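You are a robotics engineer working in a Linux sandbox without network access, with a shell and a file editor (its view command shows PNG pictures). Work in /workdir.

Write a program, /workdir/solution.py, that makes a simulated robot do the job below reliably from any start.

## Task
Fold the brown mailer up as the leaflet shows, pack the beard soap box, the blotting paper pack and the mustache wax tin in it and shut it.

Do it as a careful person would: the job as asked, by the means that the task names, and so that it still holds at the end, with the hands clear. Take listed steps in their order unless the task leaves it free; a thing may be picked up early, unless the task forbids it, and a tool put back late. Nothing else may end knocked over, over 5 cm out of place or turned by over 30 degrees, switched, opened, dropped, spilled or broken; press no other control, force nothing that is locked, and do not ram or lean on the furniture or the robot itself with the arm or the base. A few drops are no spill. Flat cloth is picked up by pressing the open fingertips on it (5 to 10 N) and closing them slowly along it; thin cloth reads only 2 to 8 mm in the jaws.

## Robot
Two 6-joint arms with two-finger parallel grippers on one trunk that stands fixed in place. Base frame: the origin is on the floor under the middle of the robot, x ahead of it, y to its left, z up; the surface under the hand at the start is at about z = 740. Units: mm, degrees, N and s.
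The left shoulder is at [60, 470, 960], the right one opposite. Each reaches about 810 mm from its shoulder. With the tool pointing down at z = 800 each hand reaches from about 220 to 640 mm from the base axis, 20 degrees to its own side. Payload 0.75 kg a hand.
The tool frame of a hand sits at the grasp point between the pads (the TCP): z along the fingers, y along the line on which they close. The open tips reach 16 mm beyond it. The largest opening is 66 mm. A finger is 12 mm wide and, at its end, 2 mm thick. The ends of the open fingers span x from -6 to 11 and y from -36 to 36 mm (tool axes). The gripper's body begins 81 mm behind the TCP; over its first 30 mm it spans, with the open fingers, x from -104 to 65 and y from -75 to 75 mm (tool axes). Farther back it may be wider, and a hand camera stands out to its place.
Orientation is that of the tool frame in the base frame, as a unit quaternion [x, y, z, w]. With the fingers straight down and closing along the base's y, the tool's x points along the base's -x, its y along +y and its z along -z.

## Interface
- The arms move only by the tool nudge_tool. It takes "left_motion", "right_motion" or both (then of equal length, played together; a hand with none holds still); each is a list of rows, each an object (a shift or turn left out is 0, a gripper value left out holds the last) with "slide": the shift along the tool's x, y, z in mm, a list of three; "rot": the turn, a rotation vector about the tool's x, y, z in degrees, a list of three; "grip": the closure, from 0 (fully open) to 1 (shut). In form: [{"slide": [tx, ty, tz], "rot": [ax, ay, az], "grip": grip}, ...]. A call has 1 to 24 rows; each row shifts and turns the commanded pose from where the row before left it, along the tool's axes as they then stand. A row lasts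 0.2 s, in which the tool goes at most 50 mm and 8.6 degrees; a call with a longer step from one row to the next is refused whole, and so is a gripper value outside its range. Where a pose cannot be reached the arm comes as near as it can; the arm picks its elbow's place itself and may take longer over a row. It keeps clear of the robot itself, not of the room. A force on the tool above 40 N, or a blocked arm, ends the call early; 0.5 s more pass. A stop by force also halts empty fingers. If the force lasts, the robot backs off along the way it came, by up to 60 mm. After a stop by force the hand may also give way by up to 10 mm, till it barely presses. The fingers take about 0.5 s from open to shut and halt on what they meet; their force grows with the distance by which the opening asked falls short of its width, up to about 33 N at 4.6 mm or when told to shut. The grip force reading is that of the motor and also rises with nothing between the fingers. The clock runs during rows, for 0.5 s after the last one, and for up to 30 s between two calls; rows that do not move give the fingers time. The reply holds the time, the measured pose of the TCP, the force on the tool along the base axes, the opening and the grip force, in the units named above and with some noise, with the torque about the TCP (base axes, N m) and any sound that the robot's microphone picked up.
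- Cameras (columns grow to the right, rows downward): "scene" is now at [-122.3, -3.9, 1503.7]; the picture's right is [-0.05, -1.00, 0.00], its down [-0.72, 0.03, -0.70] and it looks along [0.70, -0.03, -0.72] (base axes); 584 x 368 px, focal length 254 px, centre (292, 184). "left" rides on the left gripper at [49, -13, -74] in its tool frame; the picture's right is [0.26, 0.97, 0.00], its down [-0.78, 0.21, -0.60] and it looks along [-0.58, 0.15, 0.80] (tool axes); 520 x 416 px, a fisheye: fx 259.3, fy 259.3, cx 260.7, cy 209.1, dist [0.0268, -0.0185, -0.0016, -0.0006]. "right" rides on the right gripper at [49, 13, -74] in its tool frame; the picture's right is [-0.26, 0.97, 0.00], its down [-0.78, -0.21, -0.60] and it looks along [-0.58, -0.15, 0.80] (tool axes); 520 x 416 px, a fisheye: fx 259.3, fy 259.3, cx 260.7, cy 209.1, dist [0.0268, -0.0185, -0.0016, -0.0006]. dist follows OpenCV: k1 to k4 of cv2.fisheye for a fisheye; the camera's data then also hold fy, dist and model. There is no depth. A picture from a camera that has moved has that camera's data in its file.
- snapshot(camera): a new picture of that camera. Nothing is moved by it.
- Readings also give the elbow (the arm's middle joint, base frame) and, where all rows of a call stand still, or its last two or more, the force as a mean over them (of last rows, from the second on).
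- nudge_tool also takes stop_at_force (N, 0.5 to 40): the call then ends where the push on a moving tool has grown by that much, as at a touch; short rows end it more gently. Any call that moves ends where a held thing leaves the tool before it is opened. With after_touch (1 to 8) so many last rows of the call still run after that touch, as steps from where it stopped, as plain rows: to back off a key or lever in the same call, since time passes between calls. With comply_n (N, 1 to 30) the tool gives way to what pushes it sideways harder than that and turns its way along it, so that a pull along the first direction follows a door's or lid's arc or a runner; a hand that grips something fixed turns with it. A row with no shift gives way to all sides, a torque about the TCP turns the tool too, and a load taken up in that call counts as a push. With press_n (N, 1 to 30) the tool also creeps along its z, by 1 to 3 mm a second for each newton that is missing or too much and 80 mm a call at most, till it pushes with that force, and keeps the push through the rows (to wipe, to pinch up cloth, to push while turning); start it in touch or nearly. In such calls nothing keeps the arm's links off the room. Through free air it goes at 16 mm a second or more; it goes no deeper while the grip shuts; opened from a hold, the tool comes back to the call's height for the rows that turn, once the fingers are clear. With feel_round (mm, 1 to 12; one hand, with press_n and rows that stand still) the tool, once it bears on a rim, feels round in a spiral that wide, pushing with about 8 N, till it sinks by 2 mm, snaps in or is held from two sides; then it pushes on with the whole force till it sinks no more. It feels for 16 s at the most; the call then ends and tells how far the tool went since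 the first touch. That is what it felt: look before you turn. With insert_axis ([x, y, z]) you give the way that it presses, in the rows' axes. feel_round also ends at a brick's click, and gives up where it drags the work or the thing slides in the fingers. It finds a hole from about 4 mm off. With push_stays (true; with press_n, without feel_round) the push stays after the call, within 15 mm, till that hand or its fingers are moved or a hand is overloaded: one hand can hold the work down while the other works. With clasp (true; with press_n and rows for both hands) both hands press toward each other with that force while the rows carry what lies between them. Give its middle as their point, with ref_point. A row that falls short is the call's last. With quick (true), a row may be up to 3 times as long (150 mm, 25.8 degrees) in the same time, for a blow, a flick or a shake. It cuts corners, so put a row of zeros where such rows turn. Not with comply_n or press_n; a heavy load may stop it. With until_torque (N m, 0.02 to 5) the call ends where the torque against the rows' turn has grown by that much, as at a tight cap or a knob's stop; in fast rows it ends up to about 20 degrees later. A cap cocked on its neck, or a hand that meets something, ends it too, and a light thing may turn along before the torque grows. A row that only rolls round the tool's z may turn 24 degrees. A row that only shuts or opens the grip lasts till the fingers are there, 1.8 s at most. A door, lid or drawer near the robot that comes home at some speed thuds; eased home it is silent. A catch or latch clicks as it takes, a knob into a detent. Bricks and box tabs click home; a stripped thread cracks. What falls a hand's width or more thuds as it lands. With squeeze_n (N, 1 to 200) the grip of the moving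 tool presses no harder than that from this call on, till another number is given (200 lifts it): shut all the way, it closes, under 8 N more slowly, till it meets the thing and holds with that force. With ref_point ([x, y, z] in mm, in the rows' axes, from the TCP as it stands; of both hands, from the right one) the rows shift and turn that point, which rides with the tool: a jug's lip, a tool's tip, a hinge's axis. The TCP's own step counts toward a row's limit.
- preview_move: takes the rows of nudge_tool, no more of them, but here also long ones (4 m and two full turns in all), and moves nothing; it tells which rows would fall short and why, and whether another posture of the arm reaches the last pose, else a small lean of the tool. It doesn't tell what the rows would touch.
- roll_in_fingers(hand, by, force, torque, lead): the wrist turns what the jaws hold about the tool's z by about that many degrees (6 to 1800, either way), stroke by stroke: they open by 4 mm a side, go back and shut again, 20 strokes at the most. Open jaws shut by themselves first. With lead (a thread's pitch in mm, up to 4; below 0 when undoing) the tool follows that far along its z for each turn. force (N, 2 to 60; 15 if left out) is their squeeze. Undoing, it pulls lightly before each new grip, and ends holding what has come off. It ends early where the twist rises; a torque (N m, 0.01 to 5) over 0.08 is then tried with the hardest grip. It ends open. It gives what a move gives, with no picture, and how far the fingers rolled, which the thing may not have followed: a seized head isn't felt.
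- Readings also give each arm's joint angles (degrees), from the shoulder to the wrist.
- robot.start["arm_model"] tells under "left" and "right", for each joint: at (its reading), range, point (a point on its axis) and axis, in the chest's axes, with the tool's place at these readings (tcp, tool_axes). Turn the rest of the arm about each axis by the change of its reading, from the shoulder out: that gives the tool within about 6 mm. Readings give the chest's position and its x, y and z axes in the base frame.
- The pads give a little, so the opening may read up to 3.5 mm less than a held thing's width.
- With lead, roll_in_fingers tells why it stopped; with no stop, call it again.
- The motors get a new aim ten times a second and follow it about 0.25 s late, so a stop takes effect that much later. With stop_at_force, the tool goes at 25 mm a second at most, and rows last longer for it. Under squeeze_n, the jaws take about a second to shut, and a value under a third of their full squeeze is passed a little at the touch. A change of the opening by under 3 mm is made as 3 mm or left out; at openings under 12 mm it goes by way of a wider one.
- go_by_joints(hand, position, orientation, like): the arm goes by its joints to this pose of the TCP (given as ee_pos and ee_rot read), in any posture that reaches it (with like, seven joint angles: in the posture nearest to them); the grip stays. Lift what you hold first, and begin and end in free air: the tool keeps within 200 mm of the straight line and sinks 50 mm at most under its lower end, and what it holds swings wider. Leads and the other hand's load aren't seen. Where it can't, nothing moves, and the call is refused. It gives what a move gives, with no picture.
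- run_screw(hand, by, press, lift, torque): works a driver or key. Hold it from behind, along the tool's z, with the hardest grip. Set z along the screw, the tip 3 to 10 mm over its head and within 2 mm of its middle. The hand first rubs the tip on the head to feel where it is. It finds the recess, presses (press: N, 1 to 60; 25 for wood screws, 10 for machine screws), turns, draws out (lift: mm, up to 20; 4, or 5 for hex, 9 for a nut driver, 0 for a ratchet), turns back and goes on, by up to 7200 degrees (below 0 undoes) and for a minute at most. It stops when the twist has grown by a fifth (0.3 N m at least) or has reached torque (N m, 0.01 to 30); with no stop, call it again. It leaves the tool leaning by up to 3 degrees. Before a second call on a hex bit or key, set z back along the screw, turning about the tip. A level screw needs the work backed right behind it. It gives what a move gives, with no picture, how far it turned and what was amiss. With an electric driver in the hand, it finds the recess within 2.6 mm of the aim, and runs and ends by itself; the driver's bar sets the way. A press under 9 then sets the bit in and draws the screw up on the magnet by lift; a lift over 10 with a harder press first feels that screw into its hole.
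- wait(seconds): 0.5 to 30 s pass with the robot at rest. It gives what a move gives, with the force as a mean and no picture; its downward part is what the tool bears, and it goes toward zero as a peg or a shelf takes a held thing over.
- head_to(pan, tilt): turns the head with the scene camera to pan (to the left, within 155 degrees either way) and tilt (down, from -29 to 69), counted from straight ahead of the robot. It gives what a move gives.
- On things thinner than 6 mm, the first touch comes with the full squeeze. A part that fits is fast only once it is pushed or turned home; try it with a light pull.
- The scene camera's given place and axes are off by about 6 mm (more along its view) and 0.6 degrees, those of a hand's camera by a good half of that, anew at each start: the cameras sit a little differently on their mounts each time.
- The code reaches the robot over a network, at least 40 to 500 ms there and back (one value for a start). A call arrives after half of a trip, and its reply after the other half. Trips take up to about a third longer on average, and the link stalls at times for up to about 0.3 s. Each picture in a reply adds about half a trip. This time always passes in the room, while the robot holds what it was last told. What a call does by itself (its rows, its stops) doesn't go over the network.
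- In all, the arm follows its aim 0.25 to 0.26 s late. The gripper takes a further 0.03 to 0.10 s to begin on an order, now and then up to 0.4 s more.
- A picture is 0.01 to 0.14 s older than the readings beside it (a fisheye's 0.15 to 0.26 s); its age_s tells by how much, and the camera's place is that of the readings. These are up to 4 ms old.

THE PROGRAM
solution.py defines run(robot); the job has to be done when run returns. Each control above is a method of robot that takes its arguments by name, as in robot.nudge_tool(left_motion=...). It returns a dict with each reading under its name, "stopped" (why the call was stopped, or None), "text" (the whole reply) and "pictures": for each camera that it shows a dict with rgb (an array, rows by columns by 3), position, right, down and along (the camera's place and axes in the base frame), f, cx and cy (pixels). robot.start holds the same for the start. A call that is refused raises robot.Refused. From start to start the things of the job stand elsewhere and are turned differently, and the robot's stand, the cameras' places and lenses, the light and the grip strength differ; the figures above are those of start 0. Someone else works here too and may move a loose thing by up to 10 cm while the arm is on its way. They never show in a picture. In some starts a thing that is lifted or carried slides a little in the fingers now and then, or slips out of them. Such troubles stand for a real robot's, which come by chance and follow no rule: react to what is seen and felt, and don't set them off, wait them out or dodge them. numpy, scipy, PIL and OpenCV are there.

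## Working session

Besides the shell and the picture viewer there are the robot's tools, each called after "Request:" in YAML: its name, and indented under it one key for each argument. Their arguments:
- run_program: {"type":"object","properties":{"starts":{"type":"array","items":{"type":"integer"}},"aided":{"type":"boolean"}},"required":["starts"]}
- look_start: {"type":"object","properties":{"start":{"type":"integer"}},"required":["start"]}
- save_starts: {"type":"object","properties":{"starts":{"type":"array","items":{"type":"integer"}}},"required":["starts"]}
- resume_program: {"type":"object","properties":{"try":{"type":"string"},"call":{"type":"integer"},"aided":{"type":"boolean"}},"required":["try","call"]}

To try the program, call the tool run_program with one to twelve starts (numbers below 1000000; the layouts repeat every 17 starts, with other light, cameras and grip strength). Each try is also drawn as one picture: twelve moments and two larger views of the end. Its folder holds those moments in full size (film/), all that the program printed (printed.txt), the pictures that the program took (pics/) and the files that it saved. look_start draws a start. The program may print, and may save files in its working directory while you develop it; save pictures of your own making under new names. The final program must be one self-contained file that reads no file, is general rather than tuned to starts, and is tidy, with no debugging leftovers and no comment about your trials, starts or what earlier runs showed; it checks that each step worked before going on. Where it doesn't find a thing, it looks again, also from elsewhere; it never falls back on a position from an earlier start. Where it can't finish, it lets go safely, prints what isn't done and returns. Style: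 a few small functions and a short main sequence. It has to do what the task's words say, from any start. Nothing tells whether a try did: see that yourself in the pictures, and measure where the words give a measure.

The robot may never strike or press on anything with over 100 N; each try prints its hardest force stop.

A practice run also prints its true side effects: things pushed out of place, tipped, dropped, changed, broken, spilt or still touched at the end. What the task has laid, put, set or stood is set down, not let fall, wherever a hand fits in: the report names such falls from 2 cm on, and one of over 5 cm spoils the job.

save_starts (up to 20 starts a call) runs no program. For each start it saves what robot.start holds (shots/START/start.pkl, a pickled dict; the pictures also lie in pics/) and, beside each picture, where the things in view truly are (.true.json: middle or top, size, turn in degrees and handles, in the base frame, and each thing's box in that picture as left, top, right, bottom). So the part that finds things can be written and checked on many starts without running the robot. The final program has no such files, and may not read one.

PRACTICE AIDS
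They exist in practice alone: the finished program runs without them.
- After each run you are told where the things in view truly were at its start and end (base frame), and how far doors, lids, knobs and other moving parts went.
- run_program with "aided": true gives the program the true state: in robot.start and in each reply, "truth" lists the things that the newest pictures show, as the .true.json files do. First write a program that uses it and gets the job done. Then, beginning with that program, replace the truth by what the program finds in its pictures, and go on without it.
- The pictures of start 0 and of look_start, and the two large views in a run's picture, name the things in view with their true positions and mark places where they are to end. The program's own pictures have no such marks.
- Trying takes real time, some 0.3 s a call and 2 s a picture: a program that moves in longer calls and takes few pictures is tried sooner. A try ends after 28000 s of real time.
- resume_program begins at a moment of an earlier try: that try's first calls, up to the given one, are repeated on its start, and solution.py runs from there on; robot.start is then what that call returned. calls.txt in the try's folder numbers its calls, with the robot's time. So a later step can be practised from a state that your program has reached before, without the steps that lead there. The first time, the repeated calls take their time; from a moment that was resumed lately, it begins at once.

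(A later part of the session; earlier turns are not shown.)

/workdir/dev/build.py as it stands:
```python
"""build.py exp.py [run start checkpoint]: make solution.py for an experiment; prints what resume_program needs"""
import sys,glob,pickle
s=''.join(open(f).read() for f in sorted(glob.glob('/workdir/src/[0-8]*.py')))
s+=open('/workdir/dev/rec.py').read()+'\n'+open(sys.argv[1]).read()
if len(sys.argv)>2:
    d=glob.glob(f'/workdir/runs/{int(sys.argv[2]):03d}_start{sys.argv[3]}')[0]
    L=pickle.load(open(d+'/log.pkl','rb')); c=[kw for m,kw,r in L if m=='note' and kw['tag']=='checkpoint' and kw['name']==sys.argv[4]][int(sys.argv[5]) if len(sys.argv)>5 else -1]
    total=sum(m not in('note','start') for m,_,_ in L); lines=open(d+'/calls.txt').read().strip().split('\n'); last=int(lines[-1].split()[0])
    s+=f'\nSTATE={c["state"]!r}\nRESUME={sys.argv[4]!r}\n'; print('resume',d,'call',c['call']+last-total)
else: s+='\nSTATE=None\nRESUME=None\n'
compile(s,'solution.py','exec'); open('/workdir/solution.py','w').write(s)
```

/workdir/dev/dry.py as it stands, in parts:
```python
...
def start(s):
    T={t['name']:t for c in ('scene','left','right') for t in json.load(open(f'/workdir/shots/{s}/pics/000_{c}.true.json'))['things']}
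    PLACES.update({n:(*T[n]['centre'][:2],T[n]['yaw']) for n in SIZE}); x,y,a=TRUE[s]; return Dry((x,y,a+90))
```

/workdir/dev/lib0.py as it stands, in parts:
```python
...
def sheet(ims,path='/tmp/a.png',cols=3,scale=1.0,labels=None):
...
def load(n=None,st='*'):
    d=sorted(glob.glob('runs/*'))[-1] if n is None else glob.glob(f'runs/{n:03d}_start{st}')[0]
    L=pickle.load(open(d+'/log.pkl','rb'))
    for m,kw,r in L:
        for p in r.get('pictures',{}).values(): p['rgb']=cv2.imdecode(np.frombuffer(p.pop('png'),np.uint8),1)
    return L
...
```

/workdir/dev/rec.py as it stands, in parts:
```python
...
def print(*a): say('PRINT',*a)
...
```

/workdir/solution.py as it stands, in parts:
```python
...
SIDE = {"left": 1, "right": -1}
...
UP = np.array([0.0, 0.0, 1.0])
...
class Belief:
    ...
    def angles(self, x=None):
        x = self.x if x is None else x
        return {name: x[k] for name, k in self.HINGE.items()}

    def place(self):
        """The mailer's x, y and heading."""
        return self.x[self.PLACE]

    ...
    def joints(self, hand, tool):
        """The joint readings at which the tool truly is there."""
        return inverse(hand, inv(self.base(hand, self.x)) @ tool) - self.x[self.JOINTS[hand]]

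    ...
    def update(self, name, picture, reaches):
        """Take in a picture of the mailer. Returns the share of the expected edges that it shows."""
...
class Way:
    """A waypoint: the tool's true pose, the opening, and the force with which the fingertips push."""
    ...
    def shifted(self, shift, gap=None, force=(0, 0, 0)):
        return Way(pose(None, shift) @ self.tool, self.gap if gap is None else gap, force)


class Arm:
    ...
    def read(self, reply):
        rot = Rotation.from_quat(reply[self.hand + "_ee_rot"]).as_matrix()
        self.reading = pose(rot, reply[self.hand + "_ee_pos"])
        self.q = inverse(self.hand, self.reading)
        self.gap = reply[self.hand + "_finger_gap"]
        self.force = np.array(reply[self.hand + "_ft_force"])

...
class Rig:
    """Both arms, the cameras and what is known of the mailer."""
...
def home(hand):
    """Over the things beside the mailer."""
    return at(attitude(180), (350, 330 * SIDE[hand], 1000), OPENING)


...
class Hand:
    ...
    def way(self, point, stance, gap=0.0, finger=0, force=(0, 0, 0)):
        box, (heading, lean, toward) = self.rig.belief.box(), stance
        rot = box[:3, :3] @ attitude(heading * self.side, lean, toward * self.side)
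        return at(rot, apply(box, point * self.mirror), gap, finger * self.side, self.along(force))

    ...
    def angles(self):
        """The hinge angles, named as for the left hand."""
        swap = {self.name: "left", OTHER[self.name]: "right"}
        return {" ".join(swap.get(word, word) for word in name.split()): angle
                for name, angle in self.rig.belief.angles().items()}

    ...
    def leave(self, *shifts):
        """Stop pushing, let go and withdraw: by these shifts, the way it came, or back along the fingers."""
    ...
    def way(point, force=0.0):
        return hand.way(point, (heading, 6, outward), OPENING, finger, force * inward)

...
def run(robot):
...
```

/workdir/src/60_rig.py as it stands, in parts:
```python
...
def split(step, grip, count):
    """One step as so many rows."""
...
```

View /workdir/runs/064_start105/film.png

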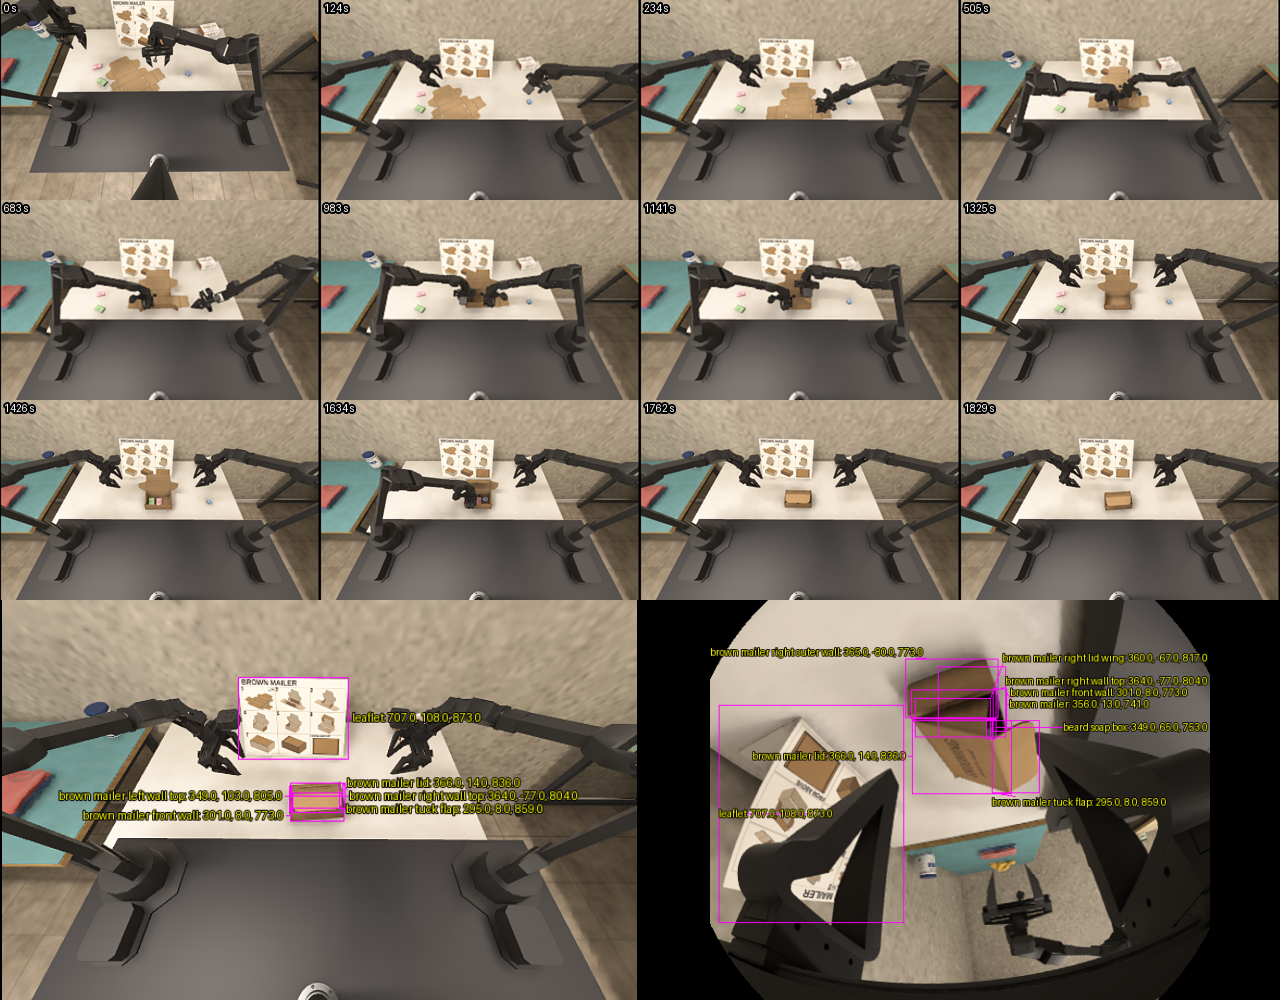

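```bash
cd /workdir; ls runs/064_start105 runs/064_start105/film; ls runs/064_start105/pics | wc -l; ls runs/064_start105/pics | grep png | tail -75 | tr '\n' ' '; tail -5 runs/064_start105/calls.txt
```

```text
runs/064_start105:
calls.txt
film
film.png
pics
printed.txt
solution.py

runs/064_start105/film:
00_0s.png
01_124s.png
02_234s.png
03_505s.png
04_683s.png
05_983s.png
06_1141s.png
07_1325s.png
08_1426s.png
09_1634s.png
10_1762s.png
11_1829s.png
284
359_scene.png 360_left.png 364_left.png 419_scene.png 420_left.png 421_right.png 432_scene.png 433_left.png 463_scene.png 464_left.png 465_right.png 475_scene.png 476_right.png 504_scene.png 505_left.png 506_right.png 513_scene.png 514_left.png 541_scene.png 542_left.png 543_right.png 551_scene.png 552_left.png 555_left.png 602_scene.png 603_left.png 604_right.png 613_scene.png 614_left.png 667_scene.png 668_left.png 669_right.png 695_scene.png 696_left.png 697_right.png 707_scene.png 708_right.png 711_right.png 763_scene.png 764_left.png 765_right.png 776_scene.png 777_right.png 828_scene.png 829_left.png 830_right.png 860_scene.png 861_left.png 862_right.png 863_scene.png 866_left.png 868_left.png 870_left.png 880_left.png 900_scene.png 901_left.png 902_right.png 903_scene.png 906_left.png 908_left.png 910_left.png 919_left.png 940_scene.png 941_left.png 942_right.png 943_scene.png 946_right.png 948_right.png 950_right.png 958_right.png 974_scene.png 975_left.png 976_right.png 987_scene.png 988_left.png 1112 1827.3 s nudge_tool
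1113 1828.2 s go_by_joints
1114 1828.3 s snapshot
1115 1828.5 s snapshot
1116 1828.7 s snapshot
```

```bash
cd /workdir && ls runs/064_start105/pics | grep png | sort -n | awk -F_ '$1>=958' | tr '\n' ' '; cat > dev/sheet.py <<'E'
"""sheet.py RUN START FROM TO [camera]: the program's pictures between two calls, cropped and enlarged"""
import sys,glob,os,json,numpy as np
from PIL import Image,ImageDraw
d=glob.glob(f'/workdir/runs/{int(sys.argv[1]):03d}_start{sys.argv[2]}')[0]
fs=sorted((int(os.path.basename(f).split('_')[0]),f) for f in glob.glob(d+'/pics/*.png'))
fs=[(n,f) for n,f in fs if int(sys.argv[3])<=n<=int(sys.argv[4]) and (len(sys.argv)<6 or any(c in f.split('/')[-1] for c in sys.argv[5].split(',')))]
W,H=400,320; cols=min(4,len(fs)); rows=-(-len(fs)//cols); S=Image.new('RGB',(W*cols,H*rows))
for k,(n,f) in enumerate(fs):
    im=Image.open(f).convert('RGB')
    if 'scene' in f.split('/')[-1]: im=im.crop((292-75,184-75,292+75,184+45))
    im=im.resize((W,H),Image.LANCZOS); ImageDraw.Draw(im).text((3,3),os.path.basename(f),fill='yellow'); S.paste(im,(k%cols*W,k//cols*H))
S.save('/workdir/dev/sheet.png')
E
python3 dev/sheet.py 64 105 958 1120; sed -n '1,3p;955,975p' runs/064_start105/calls.txt | tr '\n' ';'
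```

```text
958_right.png 974_scene.png 975_left.png 976_right.png 987_scene.png 988_left.png 1009_scene.png 1010_left.png 1011_right.png 1020_scene.png 1021_left.png 1043_scene.png 1044_left.png 1045_right.png 1053_scene.png 1054_right.png 1076_scene.png 1077_left.png 1078_right.png 1089_scene.png 1090_left.png 1119_scene.png 1120_left.png 1121_right.png 1134_scene.png 1135_left.png 1164_scene.png 1165_left.png 1166_right.png 1 1.0 s go_by_joints;2 1.2 s snapshot;3 3.3 s go_by_joints;955 1528.1 s nudge_tool;956 1529.6 s nudge_tool;957 1532.7 s nudge_tool;958 1533.6 s go_by_joints;959 1533.8 s snapshot;960 1534.0 s snapshot;961 1534.2 s snapshot;962 1540.5 s nudge_tool;963 1544.3 s nudge_tool;964 1546.6 s nudge_tool;965 1547.6 s nudge_tool;966 1548.7 s nudge_tool;967 1550.1 s nudge_tool;968 1551.1 s nudge_tool;969 1552.0 s nudge_tool;970 1552.1 s snapshot;971 1552.4 s snapshot;972 1558.0 s nudge_tool;973 1562.7 s nudge_tool;974 1567.3 s nudge_tool;975 1569.8 s nudge_tool;
```

View /workdir/dev/sheet.png

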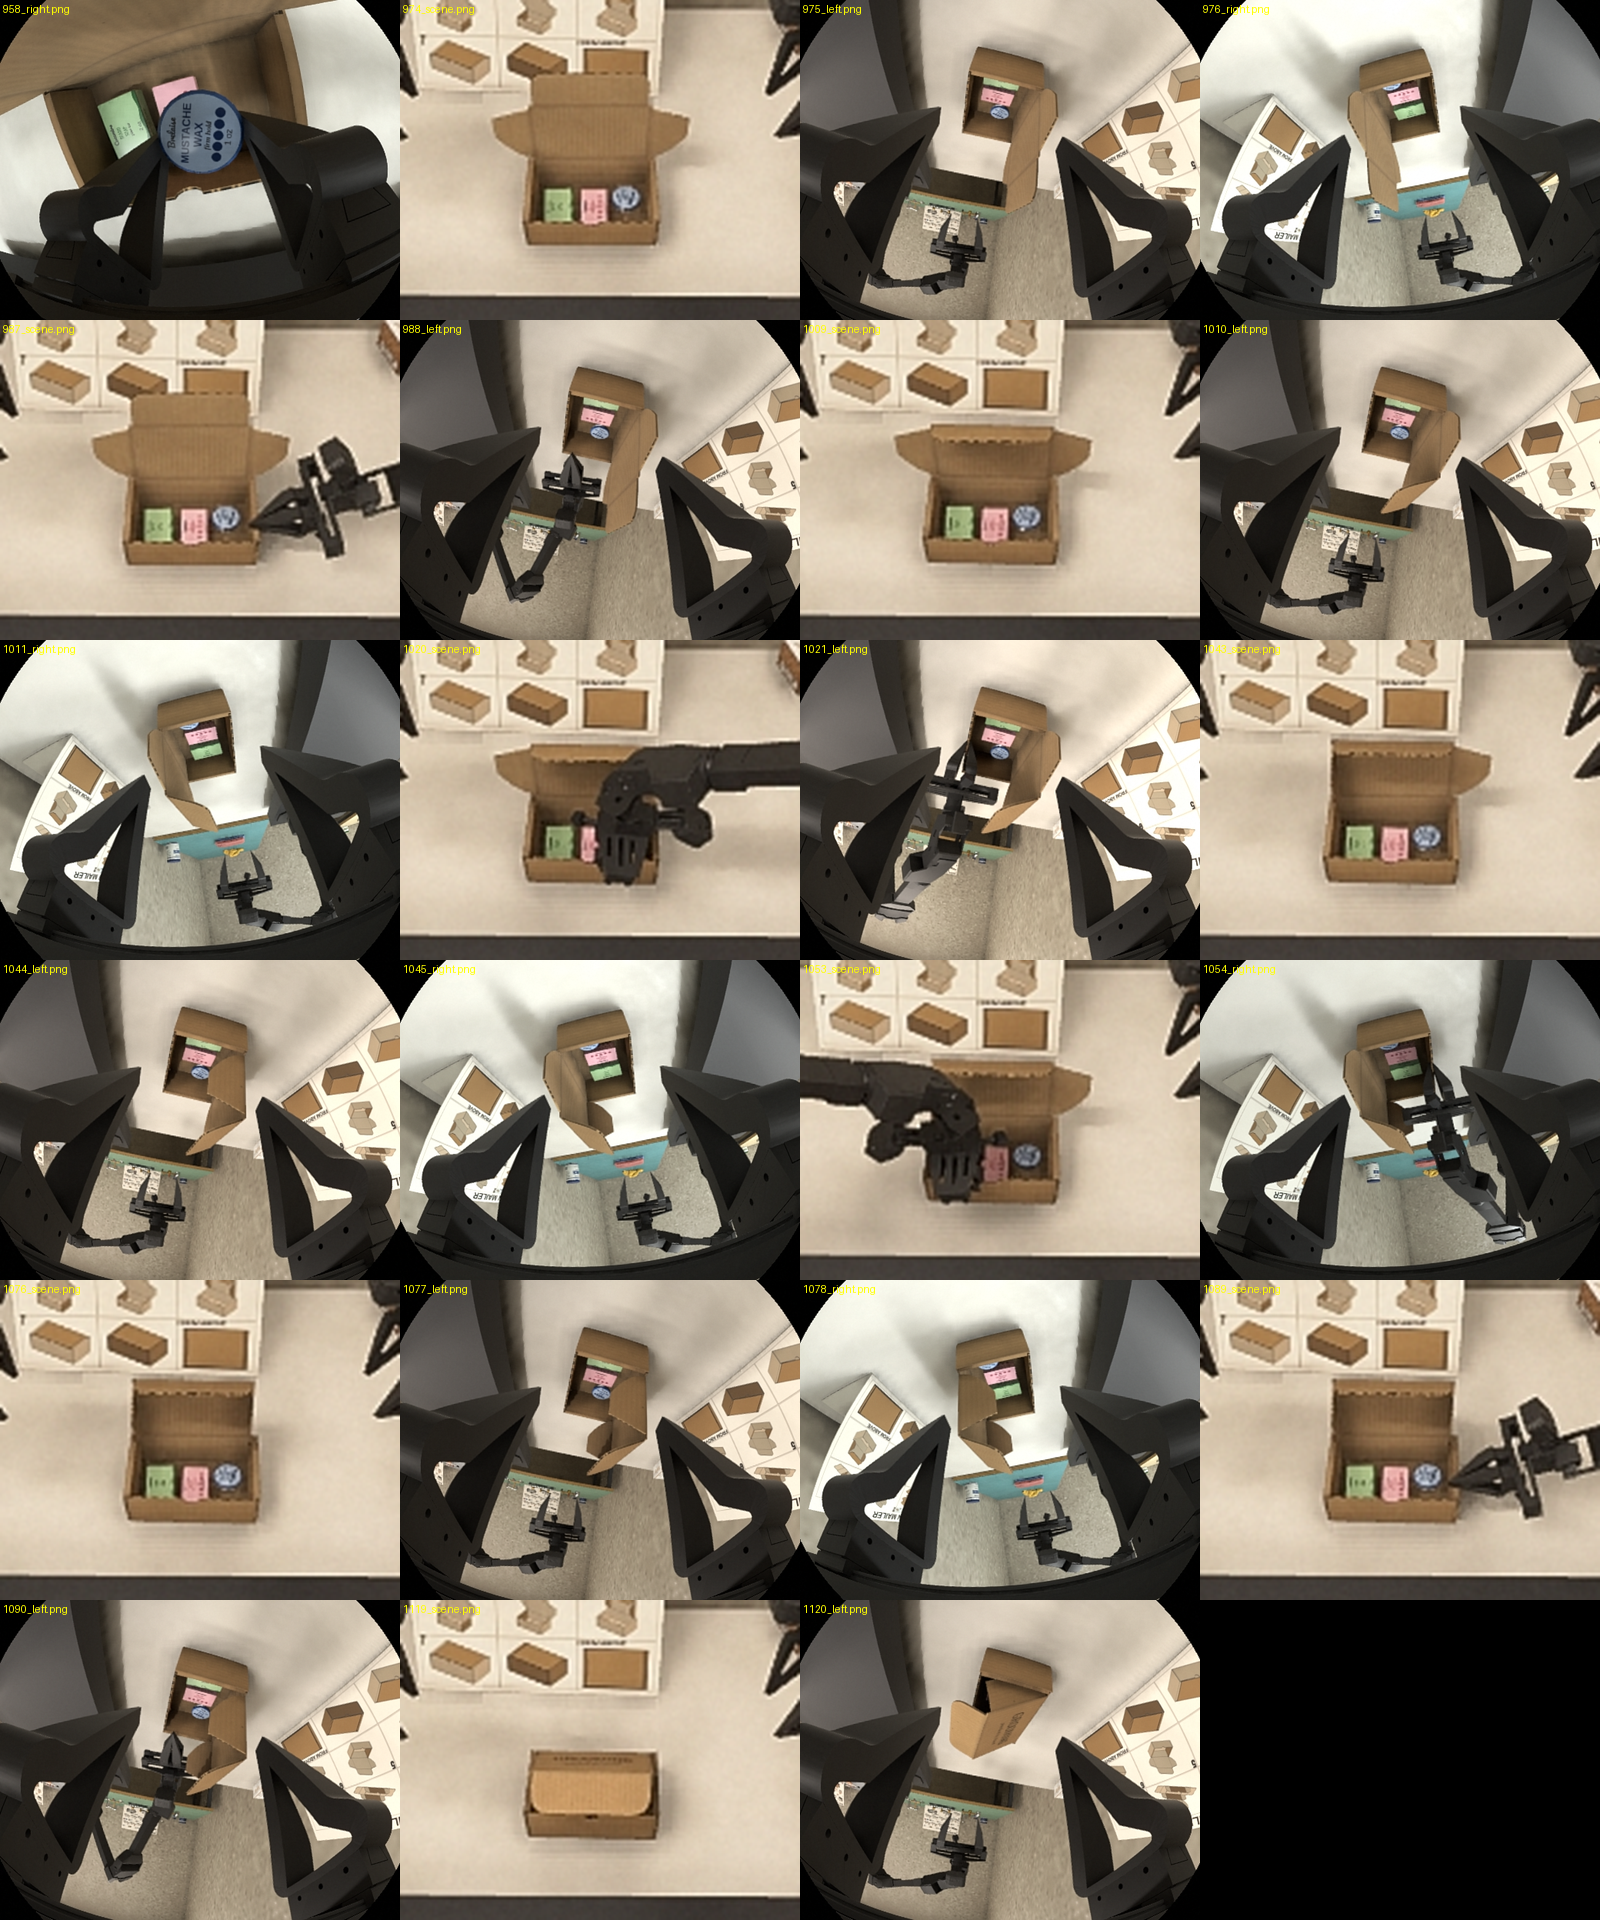

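```bash
cd /workdir && cat dev/rec.py; cat runs/064_start105/pics/1076_scene.json; echo; cat runs/064_start105/pics/1077_left.json; sed -n '/^class Picture/,/def project/p' src/40_vision.py; ls runs/064_start105/pics | grep png | sort -n | head -12 | tr '\n' ' '; sed -n '1020,1116p' runs/064_start105/calls.txt | awk '{printf "%s %s %s; ",$1,$2,substr($4,1,2)}'
```

```text
import pickle as _pk, traceback as _tb
np.set_printoptions(precision=1,suppress=True,linewidth=170)
class Rec:
    def __init__(s,robot):
        s._r=robot; s.start=robot.start; s.Refused=robot.Refused; s.log=[]; s.n=0; s.truth={}; s._add('start',{},robot.start)
    def _add(s,m,kw,r):
        d={k:v for k,v in r.items() if k not in('pictures',)}
        d['pictures']={}
        for c,p in r.get('pictures',{}).items():
            d['pictures'][c]={k:v for k,v in p.items() if k!='rgb'}
            d['pictures'][c]['png']=cv2.imencode('.png',p['rgb'])[1].tobytes()
        s.log.append((m,kw,d)); s.last=r
        for t in r.get('truth') or []: TRUTH[t['name']]=t
    def note(s,tag,**kw): s.log.append(('note',dict(tag=tag,call=s.n,**kw),{}))
    def __getattr__(s,m):
        f=getattr(s._r,m)
        def g(**kw):
            r=f(**kw); s.n+=1; s._add(m,kw,r)
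            for l in r.get('text','').split('\n'):
                if 'click' in l or 'thud' in l or 'sound' in l or 'crack' in l: say('SOUND',l[:120])
            return r
        return g
REC=[None]
def note(tag,**kw): REC[0].note(tag,**kw)
_upd=Belief.update
def _update(s,name,picture,*a,**k):
    x0,c0=s.x.copy(),s.cov.copy(); r=_upd(s,name,picture,*a,**k); note('fit',name=name,x0=x0,cov0=c0,x=s.x.copy(),share=r,args=a,edges=s.edges); return r
Belief.update=_update
_mv=Rig.move
def _move(s,paths,*a,**k):
    try: _mv(s,paths,*a,**k)
    finally:
        for h in paths:
            A=s.arms[h]; note('moved',h=h,want=A.way.tool,tool=A.tool(),q=A.q.copy(),qd=s.belief.joints(h,A.way.tool),qc=inverse(h,A.command),heading=A.heading.copy(),trim=A.trim.copy(),force=A.way.force,ft=s.reply[h+'_ft_force'],box=s.belief.box())
Rig.move=_move
def say(*a): note('say',text=' '.join(str(x) for x in a))
def short(n): return n[13:].replace('lid wing','wing').replace('wall top','top').replace(' wall','').replace(' flap','')
def truth(rig,cam='scene',tag=''):
    R=REC[0]; T=[]
    for c in cam.split():
        t=rig.robot.snapshot(camera=c).get('truth') or []; T+=t.get('things',t) if isinstance(t,dict) else t
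    d={short(t['name']):t['now'] for t in T if 'now' in t}; b=[(*t['centre'],wrap(t['yaw']+90),t['tilt']) for t in T if t['name']=='brown mailer'][:1]
    bel=rig.belief.angles(); sh=lambda k:k.replace('left ','L').replace('right ','R').replace(' ear','E')
    note('state',label=tag,angles={**bel,**d},box=pose(rz(b[0][3]),np.add(b[0][:3],(0,0,.4))) if b else rig.belief.box(),**{h:(a.tool(),a.gap) for h,a in rig.arms.items()})
    say('T',tag,' '.join(f'{sh(k)} {d[k]:.0f}'+(f'({bel[k]:.0f})' if abs(bel[k]-d[k])>2.5 and SHOW_BELIEF else '') for k in HINGES if k in d and (abs(d[k])>1.5 or SHOW_BELIEF and abs(bel[k])>3)),'| box',*[f'{v:.0f}' for v in (b[0] if b else ())],'bel',rig.belief.x[Belief.BOX][[0,1,5]],'F',*[np.round(a.force).astype(int) for a in rig.arms.values()]); return d
SHOW_BELIEF=False
def where(rig,h,finger=0,tag=''):
    A=rig.arms[h]; B=inv(rig.belief.box())
    say(tag,h,'tip',apply(B,A.tip(finger)),'want',apply(B@A.way.tool,TIP+(0,finger*A.way.gap/2,0)),'gap',A.gap,'F',rig.reply[h+'_ft_force'],[l for l in rig.reply['text'].split('\n') if 'sound' in l or 'hear' in l])
def checkpoint(rig,name):
    import base64
    st=dict(x=rig.belief.x,cov=rig.belief.cov,arms={h:{k:(v.__dict__ if k=='way' else v) for k,v in a.__dict__.items() if k!='belief'} for h,a in rig.arms.items()},extra={k:v for k,v in rig.__dict__.items() if k not in('robot','belief','arms','reply','seen')})
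    note('checkpoint',name=name,state=_pk.dumps(st))
def restore(rig):
    st=_pk.loads(STATE); rig.belief.x,rig.belief.cov=st['x'],st['cov']; rig.__dict__.update(st['extra']); rig.reply=rig.robot.start
    for h,d in st['arms'].items():
        w=d.pop('way'); rig.arms[h].__dict__.update(d); rig.arms[h].way=Way(w['tool'],w['gap'],w['force'])
def run(robot):
    REC[0]=r=Rec(robot)
    try: main(r)
    except Exception as e: say('ERR',[f'{f.name}:{f.lineno}' for f in _tb.extract_tb(e.__traceback__)][1:],repr(e)[:200])
    finally: _pk.dump(r.log,open('log.pkl','wb'))
def now(rig,*names):
    t=rig.robot.last.get('truth') or []; d={short(x['name']):x['now'] for x in t if 'now' in x}; return [d.get(n) for n in names]
def watch(hand,holder):
    w=hand.arm.way; B=inv(hand.rig.belief.box()); want=apply(B@w.tool,TIP)*hand.mirror
    say(*['-' if a is None else f'{a:.0f}' for a in now(hand.rig,*WATCH)],'| want',want.round().astype(int),'off',hand.tip()-want,'gap',round(hand.arm.gap),'F',(hand.arm.force*hand.mirror).round().astype(int),holder.arm.force.round().astype(int))
def true_things(rig): return {t['name']:t for t in (rig.robot.last.get('truth') or []) if t['name'] in SIZE}
def report(rig,camera,name,thing):
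    t=true_things(rig).get(name)
    if thing is None: say('see',camera,name[:5],None)
    elif t and VERBOSE: say('see',camera,name[:5],'err',thing.place[:2]-t['centre'][:2],round((thing.heading-t['yaw']+90)%180-90)*(name!=TIN),'miss',round(thing.miss,1),'!'*(thing.size!=SIZE[name]))
def things(rig):
    b=[t for t in rig.robot.last.get('truth') or [] if t['name']=='brown mailer']; B=inv(pose(rz(b[0]['yaw']+90),b[0]['centre']) if b else rig.belief.box())
    say('things',*[f"{n[:5]} {apply(B,t['centre']).round()} yaw {(t['yaw']+np.degrees(np.arctan2(B[1,0],B[0,0]))+90)%180-90:.0f} tilt {t['tilt']}" for n,t in true_things(rig).items()])
VERBOSE=True

# ---- context 7
WATCH=[]
def print(*a): say('PRINT',*a)
_skipping=[None]
def skip(rig,aim):
    if _skipping[0] is None: _skipping[0]=RESUME is not None
    if _skipping[0]:
        if aim==RESUME: _skipping[0]=False
        return True
    if aim==globals().get('STOP'): raise KeyError('stop')
    return False
TRUTH={}
def mark(rig,label,cam='scene'):
    if cam: rig.robot.snapshot(camera=cam)
    for t in rig.robot.last.get('truth') or []: TRUTH[t['name']]=t
    d={short(n):t['now'] for n,t in TRUTH.items() if 'now' in t}; b=TRUTH.get('brown mailer'); bel=rig.belief.angles()
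    box=pose(rz(b['yaw']+90),np.add(b['centre'],(0,0,.4))) if b else rig.belief.box()
    note('state',label=label,angles={**bel,**d},belief=bel,place=rig.belief.place(),box=box,clicks=rig.clicks,things={n:TRUTH[n] for n in SIZE if n in TRUTH},**{h:(a.tool(),a.gap) for h,a in rig.arms.items()})
    say('T',label); checkpoint(rig,label)
def checkpoint(rig,name):
    st=dict(locked=rig.belief.locked,x=rig.belief.x,cov=rig.belief.cov,arms={h:{k:(v.__dict__ if k=="way" else v) for k,v in a.__dict__.items() if k!="belief"} for h,a in rig.arms.items()},
      hands={h:dict(busy=a.busy,way_out=a.way_out) for h,a in rig.hands.items()},extra={k:v for k,v in rig.__dict__.items() if k not in('robot','belief','arms','reply','seen','hands','pictures','close_looks')})
    note('checkpoint',name=name,state=_pk.dumps(st))
_restore=restore
def restore(rig):
    _restore(rig); rig.belief.locked=_pk.loads(STATE).get("locked",{})
    for h,d in _pk.loads(STATE).get('hands',{}).items(): rig.hands[h].__dict__.update(d)
_survey=survey
def survey(rig,goal=None):
    B=rig.belief; x,cov,prior=B.x.copy(),B.cov.copy(),B.angles(); n0=len(rig.robot.log)
    shares=_survey(rig,goal); names=list(rig.pictures); fresh={}
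    for m,kw,r in rig.robot.log[n0:]:
        for t in r.get('truth') or []: fresh[t['name']]=t
    TRUTH.update(fresh); b=fresh.get('brown mailer'); true=np.array([*b['centre'][:2],wrap(b['yaw']+90)]) if b else None
    d={short(n):t['now'] for n,t in TRUTH.items() if 'now' in t}
    if b and not hasattr(rig,'bias'): rig.bias=B.place()-true
    note('survey',angles=d,prior=prior,true=true,things={n:TRUTH[n] for n in SIZE if n in TRUTH},x=x,cov=cov,names=names,goal=goal or {},post=B.angles(),shares=shares,err=B.place()-true-rig.bias if b else None)
    say('shares',*np.round(shares,2),'err',B.place()-true-rig.bias if b else '',*[f'{k} {d[k]:.0f}({B.angles()[k]:.0f})' for k in d if abs(d[k]-B.angles()[k])>5])
    return shares
def main(robot):
    rig=Rig(robot)
    if STATE: restore(rig)
    for _,stage in STAGES: stage(rig)
{"position": [-131.5, -0.1, 1490.9], "right": [-0.0014, -1.0, 0.0], "down": [-0.8185, 0.0011, -0.5745], "along": [0.5745, -0.0008, -0.8185], "f": 220.9, "cx": 292.0, "cy": 184.0, "age_s": 0.03}
{"position": [326.6, 308.7, 1027.6], "right": [0.9526, 0.2535, -0.1684], "down": [0.2501, -0.3369, 0.9077], "along": [0.1733, -0.9067, -0.3844], "f": 259.3, "cx": 260.7, "cy": 209.1, "fy": 259.3, "dist": [0.0268, -0.0185, -0.0016, -0.0006], "model": "fisheye", "age_s": 0.2}class Picture:
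    """A camera picture with its lens model."""

    def __init__(self, data):
        axes = np.array([data["right"], data["down"], data["along"]]).T
        self.pose = pose(Rotation.from_matrix(axes).as_matrix(), data["position"])
        self.focal = np.array([data["f"], data.get("fy", data["f"])])
        self.centre = np.array([data["cx"], data["cy"]])
        self.dist = data.get("dist") if data.get("model") == "fisheye" else None
        self.rgb = cv2.GaussianBlur(data["rgb"].astype(np.float32), (0, 0), 0.6)
        soft = cv2.GaussianBlur(self.rgb, (0, 0), 0.8) + 4
        self.warmth = np.log(soft[..., 0] / soft[..., 2])
        self.light = soft.max(2)
        self.white = np.percentile(self.light, 90)
        self.dark = self.light < 0.36 * self.white
        tint = np.log(soft[..., ::2] / soft[..., 1:2]) @ (1, 1j)
        self.tint = tint - np.mean(tint[self.light >= 0.98 * self.white])

    def bent(self, angle):
        return angle * np.polyval([*self.dist[::-1], 1], angle * angle)

    def project(self, points):
000_left.png 000_right.png 000_scene.png 002_left.png 004_right.png 006_scene.png 008_left.png 011_left.png 013_left.png 017_right.png 020_right.png 022_right.png 1020 1686.0 nu; 1021 1687.4 nu; 1022 1688.8 nu; 1023 1692.9 nu; 1024 1696.8 nu; 1025 1697.6 go; 1026 1697.8 sn; 1027 1698.0 sn; 1028 1698.2 sn; 1029 1703.6 nu; 1030 1704.8 nu; 1031 1705.9 nu; 1032 1706.7 nu; 1033 1707.5 nu; 1034 1708.4 nu; 1035 1709.2 nu; 1036 1710.1 nu; 1037 1711.1 nu; 1038 1712.0 nu; 1039 1712.1 sn; 1040 1712.3 sn; 1041 1716.8 nu; 1042 1720.5 nu; 1043 1722.1 nu; 1044 1723.6 nu; 1045 1724.8 nu; 1046 1726.3 nu; 1047 1728.3 nu; 1048 1729.8 nu; 1049 1731.2 nu; 1050 1732.5 nu; 1051 1733.5 nu; 1052 1735.0 nu; 1053 1736.4 nu; 1054 1739.5 nu; 1055 1740.4 go; 1056 1742.1 nu;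 1057 1743.7 nu; 1058 1745.2 nu; 1059 1746.5 nu; 1060 1747.5 nu; 1061 1748.5 nu; 1062 1749.6 nu; 1063 1751.2 nu; 1064 1752.5 nu; 1065 1753.9 nu; 1066 1757.6 nu; 1067 1761.2 nu; 1068 1762.1 go; 1069 1762.2 sn; 1070 1762.5 sn; 1071 1762.7 sn; 1072 1768.3 nu; 1073 1769.6 nu; 1074 1770.6 nu; 1075 1771.5 nu; 1076 1772.4 nu; 1077 1773.2 nu; 1078 1774.1 nu; 1079 1774.9 nu; 1080 1775.8 nu; 1081 1776.6 nu; 1082 1777.7 nu; 1083 1778.5 nu; 1084 1778.7 sn; 1085 1778.9 sn; 1086 1783.5 nu; 1087 1787.2 nu; 1088 1789.0 nu; 1089 1790.5 nu; 1090 1791.7 nu; 1091 1793.2 nu; 1092 1794.7 nu; 1093 1796.1 nu; 1094 1798.1 nu; 1095 1799.3 nu; 1096 1800.4 nu; 1097 1801.8 nu; 1098 1803.3 nu; 1099 1806.4 nu; 1100 1807.2 go; 1101 1809.0 nu; 1102 1810.1 nu; 1103 1811.2 nu; 1104 1812.4 nu; 1105 1813.5 nu; 1106 1814.5 nu; 1107 1815.5 nu; 1108 1817.2 nu; 1109 1818.5 nu; 1110 1820.0 nu; 1111 1823.7 nu; 1112 1827.3 nu; 1113 1828.2 go; 1114 1828.3 sn; 1115 1828.5 sn; 1116 1828.7 sn; 
```

```bash
cd /workdir && cat > dev/replay.py <<'E'
"""replay.py RUN START: run the program of a try on its saved pictures with ideal arms; keeps the belief after each step"""
import sys,glob,os,json,pickle,numpy as np
from PIL import Image
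d=glob.glob(f'/workdir/runs/{int(sys.argv[1]):03d}_start{sys.argv[2]}')[0]
exec(open(d+'/solution.py').read())
fs=sorted((int(os.path.basename(f).split('_')[0]),f) for f in glob.glob(d+'/pics/*.png'))[3:]
snaps=[int(l.split()[0]) for l in open(d+'/calls.txt') if 'snapshot' in l]; assert len(snaps)==len(fs),(len(snaps),len(fs))
used=[0]; states=[]
class Robot:
    class Refused(Exception): pass
    def __init__(s):
        s.start={'stopped':None,'text':''}
        for h in SIDE:
            t=home(h).tool; s.start.update({h+'_ee_rot':Rotation.from_matrix(t[:3,:3]).as_quat(),h+'_ee_pos':t[:3,3],h+'_finger_gap':66.,h+'_ft_force':[0,0,0]})
    def head_to(s,**k): return s.start
    def snapshot(s,camera):
        f=fs[used[0]][1]; assert camera in os.path.basename(f),(camera,f); used[0]+=1
        return {'pictures':{camera:{**json.load(open(f[:-3]+'json')),'rgb':np.array(Image.open(f).convert('RGB'))}}}
def _move(s,paths,step=0):
    for h,w in paths.items(): a=s.arms[h]; a.way=w[-1]; a.q=s.belief.joints(h,a.way.tool); a.gap=a.way.gap
def _grip(s,h,gap):
    a=s.arms[h]; a.way=a.way.shifted(0*UP,gap); a.gap=max(gap,3); return a.gap
Rig.move=_move; Rig.grip=_grip; Rig.take=lambda s,r:None
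Rig.jump=lambda s,h,t:_move(s,{h:[Way(t,s.arms[h].way.gap)]}); Rig.feel=lambda s,h,way,*a,**k:_move(s,{h:[way]})
Rig.press=Rig.settle=Rig.pause=lambda *a,**k:None
check_hold=lambda *a:None
def latch_side(hand,holder): hand.rig.clicks+=2; hand.leave()
_attempt=attempt
def attempt(rig,aim,*a):
    r=_attempt(rig,aim,*a); B=rig.belief
    states.append(dict(aim=aim,call=snaps[used[0]-1],x=B.x.copy(),cov=B.cov.copy(),locked=dict(B.locked),clicks=rig.clicks))
    print(aim,snaps[used[0]-1],B.place().round(1),{k:round(v) for k,v in B.angles().items() if k in('lid','tuck','left wing','right wing','back')},flush=True)
    pickle.dump(states,open(d+'/states.pkl','wb')); return r
run(Robot())
E
time python3 dev/replay.py 64 105 2>&1 | tail -12
```

```text
raise the right wall 716 [ 3.575e+02  1.240e+01 -2.000e-01] {'back': 89, 'lid': -1, 'tuck': 0, 'left wing': 0, 'right wing': 0}
roll the right wall 780 [3.56e+02 1.52e+01 1.00e-01] {'back': 90, 'lid': 0, 'tuck': 0, 'left wing': 0, 'right wing': 0}
seat the right wall 812 [3.558e+02 1.460e+01 1.000e-01] {'back': 90, 'lid': 0, 'tuck': 0, 'left wing': 0, 'right wing': 0}
pack the beard soap box 852 [3.582e+02 9.400e+00 2.000e-01] {'back': 90, 'lid': 0, 'tuck': 0, 'left wing': 0, 'right wing': 0}
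pack the blotting paper pack 892 [3.582e+02 1.000e+01 2.000e-01] {'back': 90, 'lid': 0, 'tuck': 0, 'left wing': 0, 'right wing': 0}
pack the mustache wax tin 926 [3.599e+02 1.290e+01 2.000e-01] {'back': 90, 'lid': 0, 'tuck': 0, 'left wing': 0, 'right wing': 0}
fold the tuck flap 961 [363.   12.   -1.7] {'back': 90, 'lid': 2, 'tuck': 62, 'left wing': 0, 'right wing': 0}
fold the left wing 995 [364.6  11.8  -1.8] {'back': 89, 'lid': -1, 'tuck': 61, 'left wing': 95, 'right wing': 0}
fold the right wing 1028 [366.1  10.7  -1.7] {'back': 89, 'lid': -1, 'tuck': 62, 'left wing': 94, 'right wing': 93}
shut the lid 1071 [371.7  11.3  -1.9] {'back': 90, 'lid': 54, 'tuck': 58, 'left wing': 94, 'right wing': 93}
shut the lid 1116 [357.1  12.9   4.4] {'back': 90, 'lid': 56, 'tuck': 50, 'left wing': 94, 'right wing': 93}
Stopped (could not shut the lid). Not done: shut it
real	1m9.311s
user	1m30.407s
sys	0m0.184s
```

```bash
cd /workdir && cat > dev/build2.py <<'E'
"""build2.py exp.py run start call: as build.py, from the belief that replay.py kept"""
import sys,glob,pickle
s=''.join(open(f).read() for f in sorted(glob.glob('/workdir/src/[0-8]*.py')))
s+=open('/workdir/dev/rec.py').read()+'\n'+open(sys.argv[1]).read()
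d=glob.glob(f'/workdir/runs/{int(sys.argv[2]):03d}_start{sys.argv[3]}')[0]
c=[c for c in pickle.load(open(d+'/states.pkl','rb')) if c['call']==int(sys.argv[4])][0]
st=pickle.dumps(dict(x=c['x'],cov=c['cov'],locked=c['locked'],arms={},hands={},extra={'clicks':c['clicks']}))
s+=f'\nSTATE={st!r}\nRESUME={c["aim"]!r}\n'; print(d,c['aim'])
compile(s,'solution.py','exec'); open('/workdir/solution.py','w').write(s)
E
python3 dev/build2.py dev/full.py 64 105 1028; cat dev/full.py
```

```text
/workdir/runs/064_start105 fold the right wing
VERBOSE=False
```

Request:
resume_program:
  try: "064_start105"
  call: 1028
  aided: true

```text
start 105: the program ran to its end; ended at 1759 s after 42 calls; force stops 0; side effects: mustache wax tin was let fall 2 cm into its place; picture: runs/065_start105/film.png
truly, at the start (base frame, mm): brown mailer middle [262.0, 170.0, 741.0], turned -58.0 degrees; beard soap box middle [298.0, 400.0, 750.0], turned 59.0 degrees; brown mailer inside top [265.0, 172.0, 743.0], turned -58.0 degrees; blotting paper pack middle [432.0, 460.0, 749.0], turned 112.0 degrees; mustache wax tin middle [362.0, -213.0, 749.0], turned -57.0 degrees; brown mailer right front ear middle [249.0, 26.0, 741.0], turned to -0.0 degrees (shut 90.0, open 0.0); brown mailer right wall top middle [346.0, 34.0, 741.0], turned to 0.0 degrees (shut 90.0, open 0.0); brown mailer right outer wall middle [328.0, 63.0, 741.0], turned to -0.0 degrees (shut 90.0, open 0.0); brown mailer right inner wall middle [364.0, 5.0, 741.0], turned to 0.0 degrees (shut 90.0, open 0.0); brown mailer right back ear middle [396.0, 118.0, 741.0], turned to 0.0 degrees (shut 90.0, open 0.0); brown mailer front wall middle [187.0, 123.0, 741.0], turned to 0.0 degrees (shut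 90.0, open 0.0); brown mailer left lid wing middle [354.0, 351.0, 741.0], turned to 0.0 degrees (shut 90.0, open 0.0); brown mailer back wall middle [337.0, 216.0, 741.0], turned to -0.0 degrees (shut 90.0, open 0.0); brown mailer left back ear middle [274.0, 313.0, 741.0], turned to 0.0 degrees (shut 90.0, open 0.0); brown mailer right lid wing middle [466.0, 173.0, 741.0], turned to 0.0 degrees (shut 90.0, open 0.0); brown mailer lid middle [410.0, 262.0, 741.0], turned to -0.0 degrees (shut 90.0, open 0.0)
truly, at the end (base frame, mm): brown mailer left wall top middle [373.0, 102.0, 805.0], turned to 90.2 degrees (shut 90.0, open 0.0); brown mailer right wall top middle [369.0, -79.0, 804.0], turned to 93.4 degrees (shut 90.0, open 0.0); brown mailer left outer wall middle [373.0, 105.0, 773.0], turned to 89.6 degrees (shut 90.0, open 0.0); brown mailer right outer wall middle [369.0, -82.0, 773.0], turned to 89.6 degrees (shut 90.0, open 0.0); brown mailer left lid wing middle [374.0, 93.0, 779.0], turned to 91.4 degrees (shut 90.0, open 0.0); brown mailer right lid wing middle [371.0, -69.0, 779.0], turned to 93.3 degrees (shut 90.0, open 0.0); brown mailer left inner wall middle [373.0, 98.0, 774.0], turned to 89.2 degrees (shut 90.0, open 0.0); brown mailer right inner wall middle [369.0, -75.0, 773.0], turned to 85.9 degrees (shut 90.0, open 0.0); brown mailer lid middle [372.0, 11.0, 802.0], turned to 91.5 degrees (shut 90.0, open 0.0); brown mailer front wall middle [314.0, 13.0, 773.0], turned to 89.4 degrees (shut 90.0, open 0.0); brown mailer back wall middle [427.0, 10.0, 773.0], turned to 90.9 degrees (shut 90.0, open 0.0); leaflet middle [707.0, 108.0, 873.0], turned -92.0 degrees
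truly, parts that move: brown mailer right front ear turns from 90 (shut) to 0 (open) degrees: -0 at the start, -66.1 to 156.5 on the way, 90 at the end; brown mailer right wall top turns from 90 (shut) to 0 (open) degrees: 0 at the start, 0 to 99.3 on the way, 93.4 at the end; brown mailer right outer wall turns from 90 (shut) to 0 (open) degrees: -0 at the start, -0.1 to 90.4 on the way, 89.6 at the end; brown mailer right inner wall turns from 90 (shut) to 0 (open) degrees: 0 at the start, -0.1 to 110.6 on the way, 85.9 at the end; brown mailer right back ear turns from 90 (shut) to 0 (open) degrees: 0 at the start, -51.7 to 156.8 on the way, 90 at the end; brown mailer front wall turns from 90 (shut) to 0 (open) degrees: 0 at the start, 0 to 157.3 on the way, 89.4 at the end; brown mailer left lid wing turns from 90 (shut) to 0 (open) degrees: 0 at the start, -0.1 to 156.8 on the way, 91.4 at the end; brown mailer back wall turns from 90 (shut) to 0 (open) degrees: -0 at the start, -0 to 154.2 on the way, 90.9 at the end
```

```bash
cd /workdir; dev/ss 65 105; dev/seg 61 56 'fold the right wing' 'shut the lid' | cut -c1-150; python3 dev/sheet.py 64 105 1119 1170
```

```text
/workdir/runs/065_start105
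[1] shares 0.8 0.76 err [0. 0. 0.]
[1] 89 -0 67 92 94 90 | want [ 58  30 198] off [-1.4  2.3 -4.5] gap 66 F [ 1 -1  2] [-3 -1 12]
[1] 90 2 84 92 94 90 | want [ 50  30 182] off [-1.7  2.  -2.1] gap 66 F [ 2 -2  2] [-1 -1 12]
[1] 90 4 110 92 94 90 | want [ 49  30 167] off [-2.5  1.9 -6.8] gap 66 F [0 0 4] [-1 -2 12]
[1] 90 7 122 92 94 90 | want [ 35  30 153] off [-1.3  2.  -2.8] gap 40 F [ 2 -2  2] [-2 -2 13]
[1] - 15 120 92 94 90 | want [ 18  30 143] off [-3.1  1.8 -2.9] gap 40 F [ 3 -3  3] [-2 -3 14]
[1] - 31 119 92 94 90 | want [  1  30 128] off [-3.1  2.  -1.4] gap 40 F [ 3 -2  5] [-1 -2 12]
[1] - 43 119 92 94 90 | want [-11  30 109] off [0.2 1.8 1.5] gap 44 F [ 0 -2  8] [ 0  0 12]
[1] 91 58 114 91 93 90 | want [-16  30  96] off [-0.3  4.  -1.2] gap 47 F [ 1 -2  4] [1 0 0]
[1] 91 72 103 91 93 90 | want [-18  30  87] off [-1.4  4.4 -7.2] gap 50 F [-1 -2  4] [0 0 1]
[1] 91 82 97 91 93 90 | want [-21  30  78] off [-0.7  5.7 -8.4] gap 54 F [ 1 -2  3] [1 0 0]
[1] 91 86 94 91 93 89 | want [-29  30  78] off [ 1.7  8.  -8.6] gap 66 F [0 1 3] [0 0 1]
[1] 91 91 88 91 93 89 | want [-31  30  72] off [ 3.1  7.8 -7.3] gap 66 F [-1  2  9] [ 1  0 -1]
[1] 91 92 88 91 93 89 | want [-32  30  65] off [ 4.8  6.5 -1.1] gap 65 F [-3  7 19] [0 1 0]
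[1] 91 92 88 91 93 89 | want [-32  30  64] off [ 4.9  6.7 -0.5] gap 65 F [-3  6 28] [ 0  1 -1]
[4] shares 0.94 0.8 0.88 err [-0.4 -0.5 -0.1]
[4] T shut the lid
[136] T fold the right wing
[138] shares 0.81 0.9 err [ 2.3 -2.7  0. ]
[138] 89 -1 63 94 92 90 | want [ 58  30 198] off [-1.4  0.5  0.8] gap 66 F [ 0 -1  2] [ 0 -1 15]
[138] 90 1 83 94 92 90 | want [ 50  30 182] off [-1.7  1.   0. ] gap 66 F [ 2 -2  0] [ 0 -2 14]
[138] 90 2 104 94 92 90 | want [ 49  30 167] off [-2.8  0.7 -1.9] gap 66 F [0 0 3] [ 0 -1 13]
[138] 90 4 118 94 92 90 | want [ 35  30 153] off [-1.   0.5  0.8] gap 39 F [ 3 -2  2] [ 0 -2 15]
[138] 91 14 117 94 92 90 | want [ 18  30 143] off [-2.7  0.3  1.4] gap 40 F [ 4 -2  4] [-3 -2 16]
[138] - 29 116 94 92 90 | want [  1  30 128] off [-2.6 -0.4  2.9] gap 40 F [ 2 -3  6] [-2 -1 15]
[138] - 44 116 94 92 90 | want [-11  30 109] off [-2.5 -0.9  2.5] gap 44 F [ 1 -1  5] [ 0  0 14]
[138] 91 52 115 94 90 90 | want [-16  30  96] off [-2.  -0.9  3.3] gap 48 F [-1 -1  7] [ 1  1 -1]
[138] 91 69 109 94 90 90 | want [-18  30  87] off [-1.4  0.8 -3.5] gap 48 F [-2 -1  6] [0 0 1]
[138] 91 79 99 94 90 90 | want [-21  30  78] off [ 0.4  2.4 -4.6] gap 53 F [ 0 -2  4] [1 1 0]
[138] 91 83 96 94 90 90 | want [-29  30  78] off [ 4.3  6.  -5.5] gap 66 F [-1  2  4] [ 0  0 -1]
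[138] 91 91 89 94 90 89 | want [-31  30  72] off [ 2.7  6.3 -6.3] gap 66 F [3 0 4] [0 0 0]
[138] 91 92 88 94 90 89 | want [-32  30  65] off [ 3.7  5.9 -0.5] gap 65 F [-3  6 17] [0 0 0]
[138] 91 92 88 94 90 89 | want [-32  30  64] off [3.9 5.9 0.2] gap 65 F [-2  5 25] [0 0 0]
[141] shares 0.9 0.77 0.89 err [ 2.2 -3.4 -0.2]
[141] T shut the lid
```

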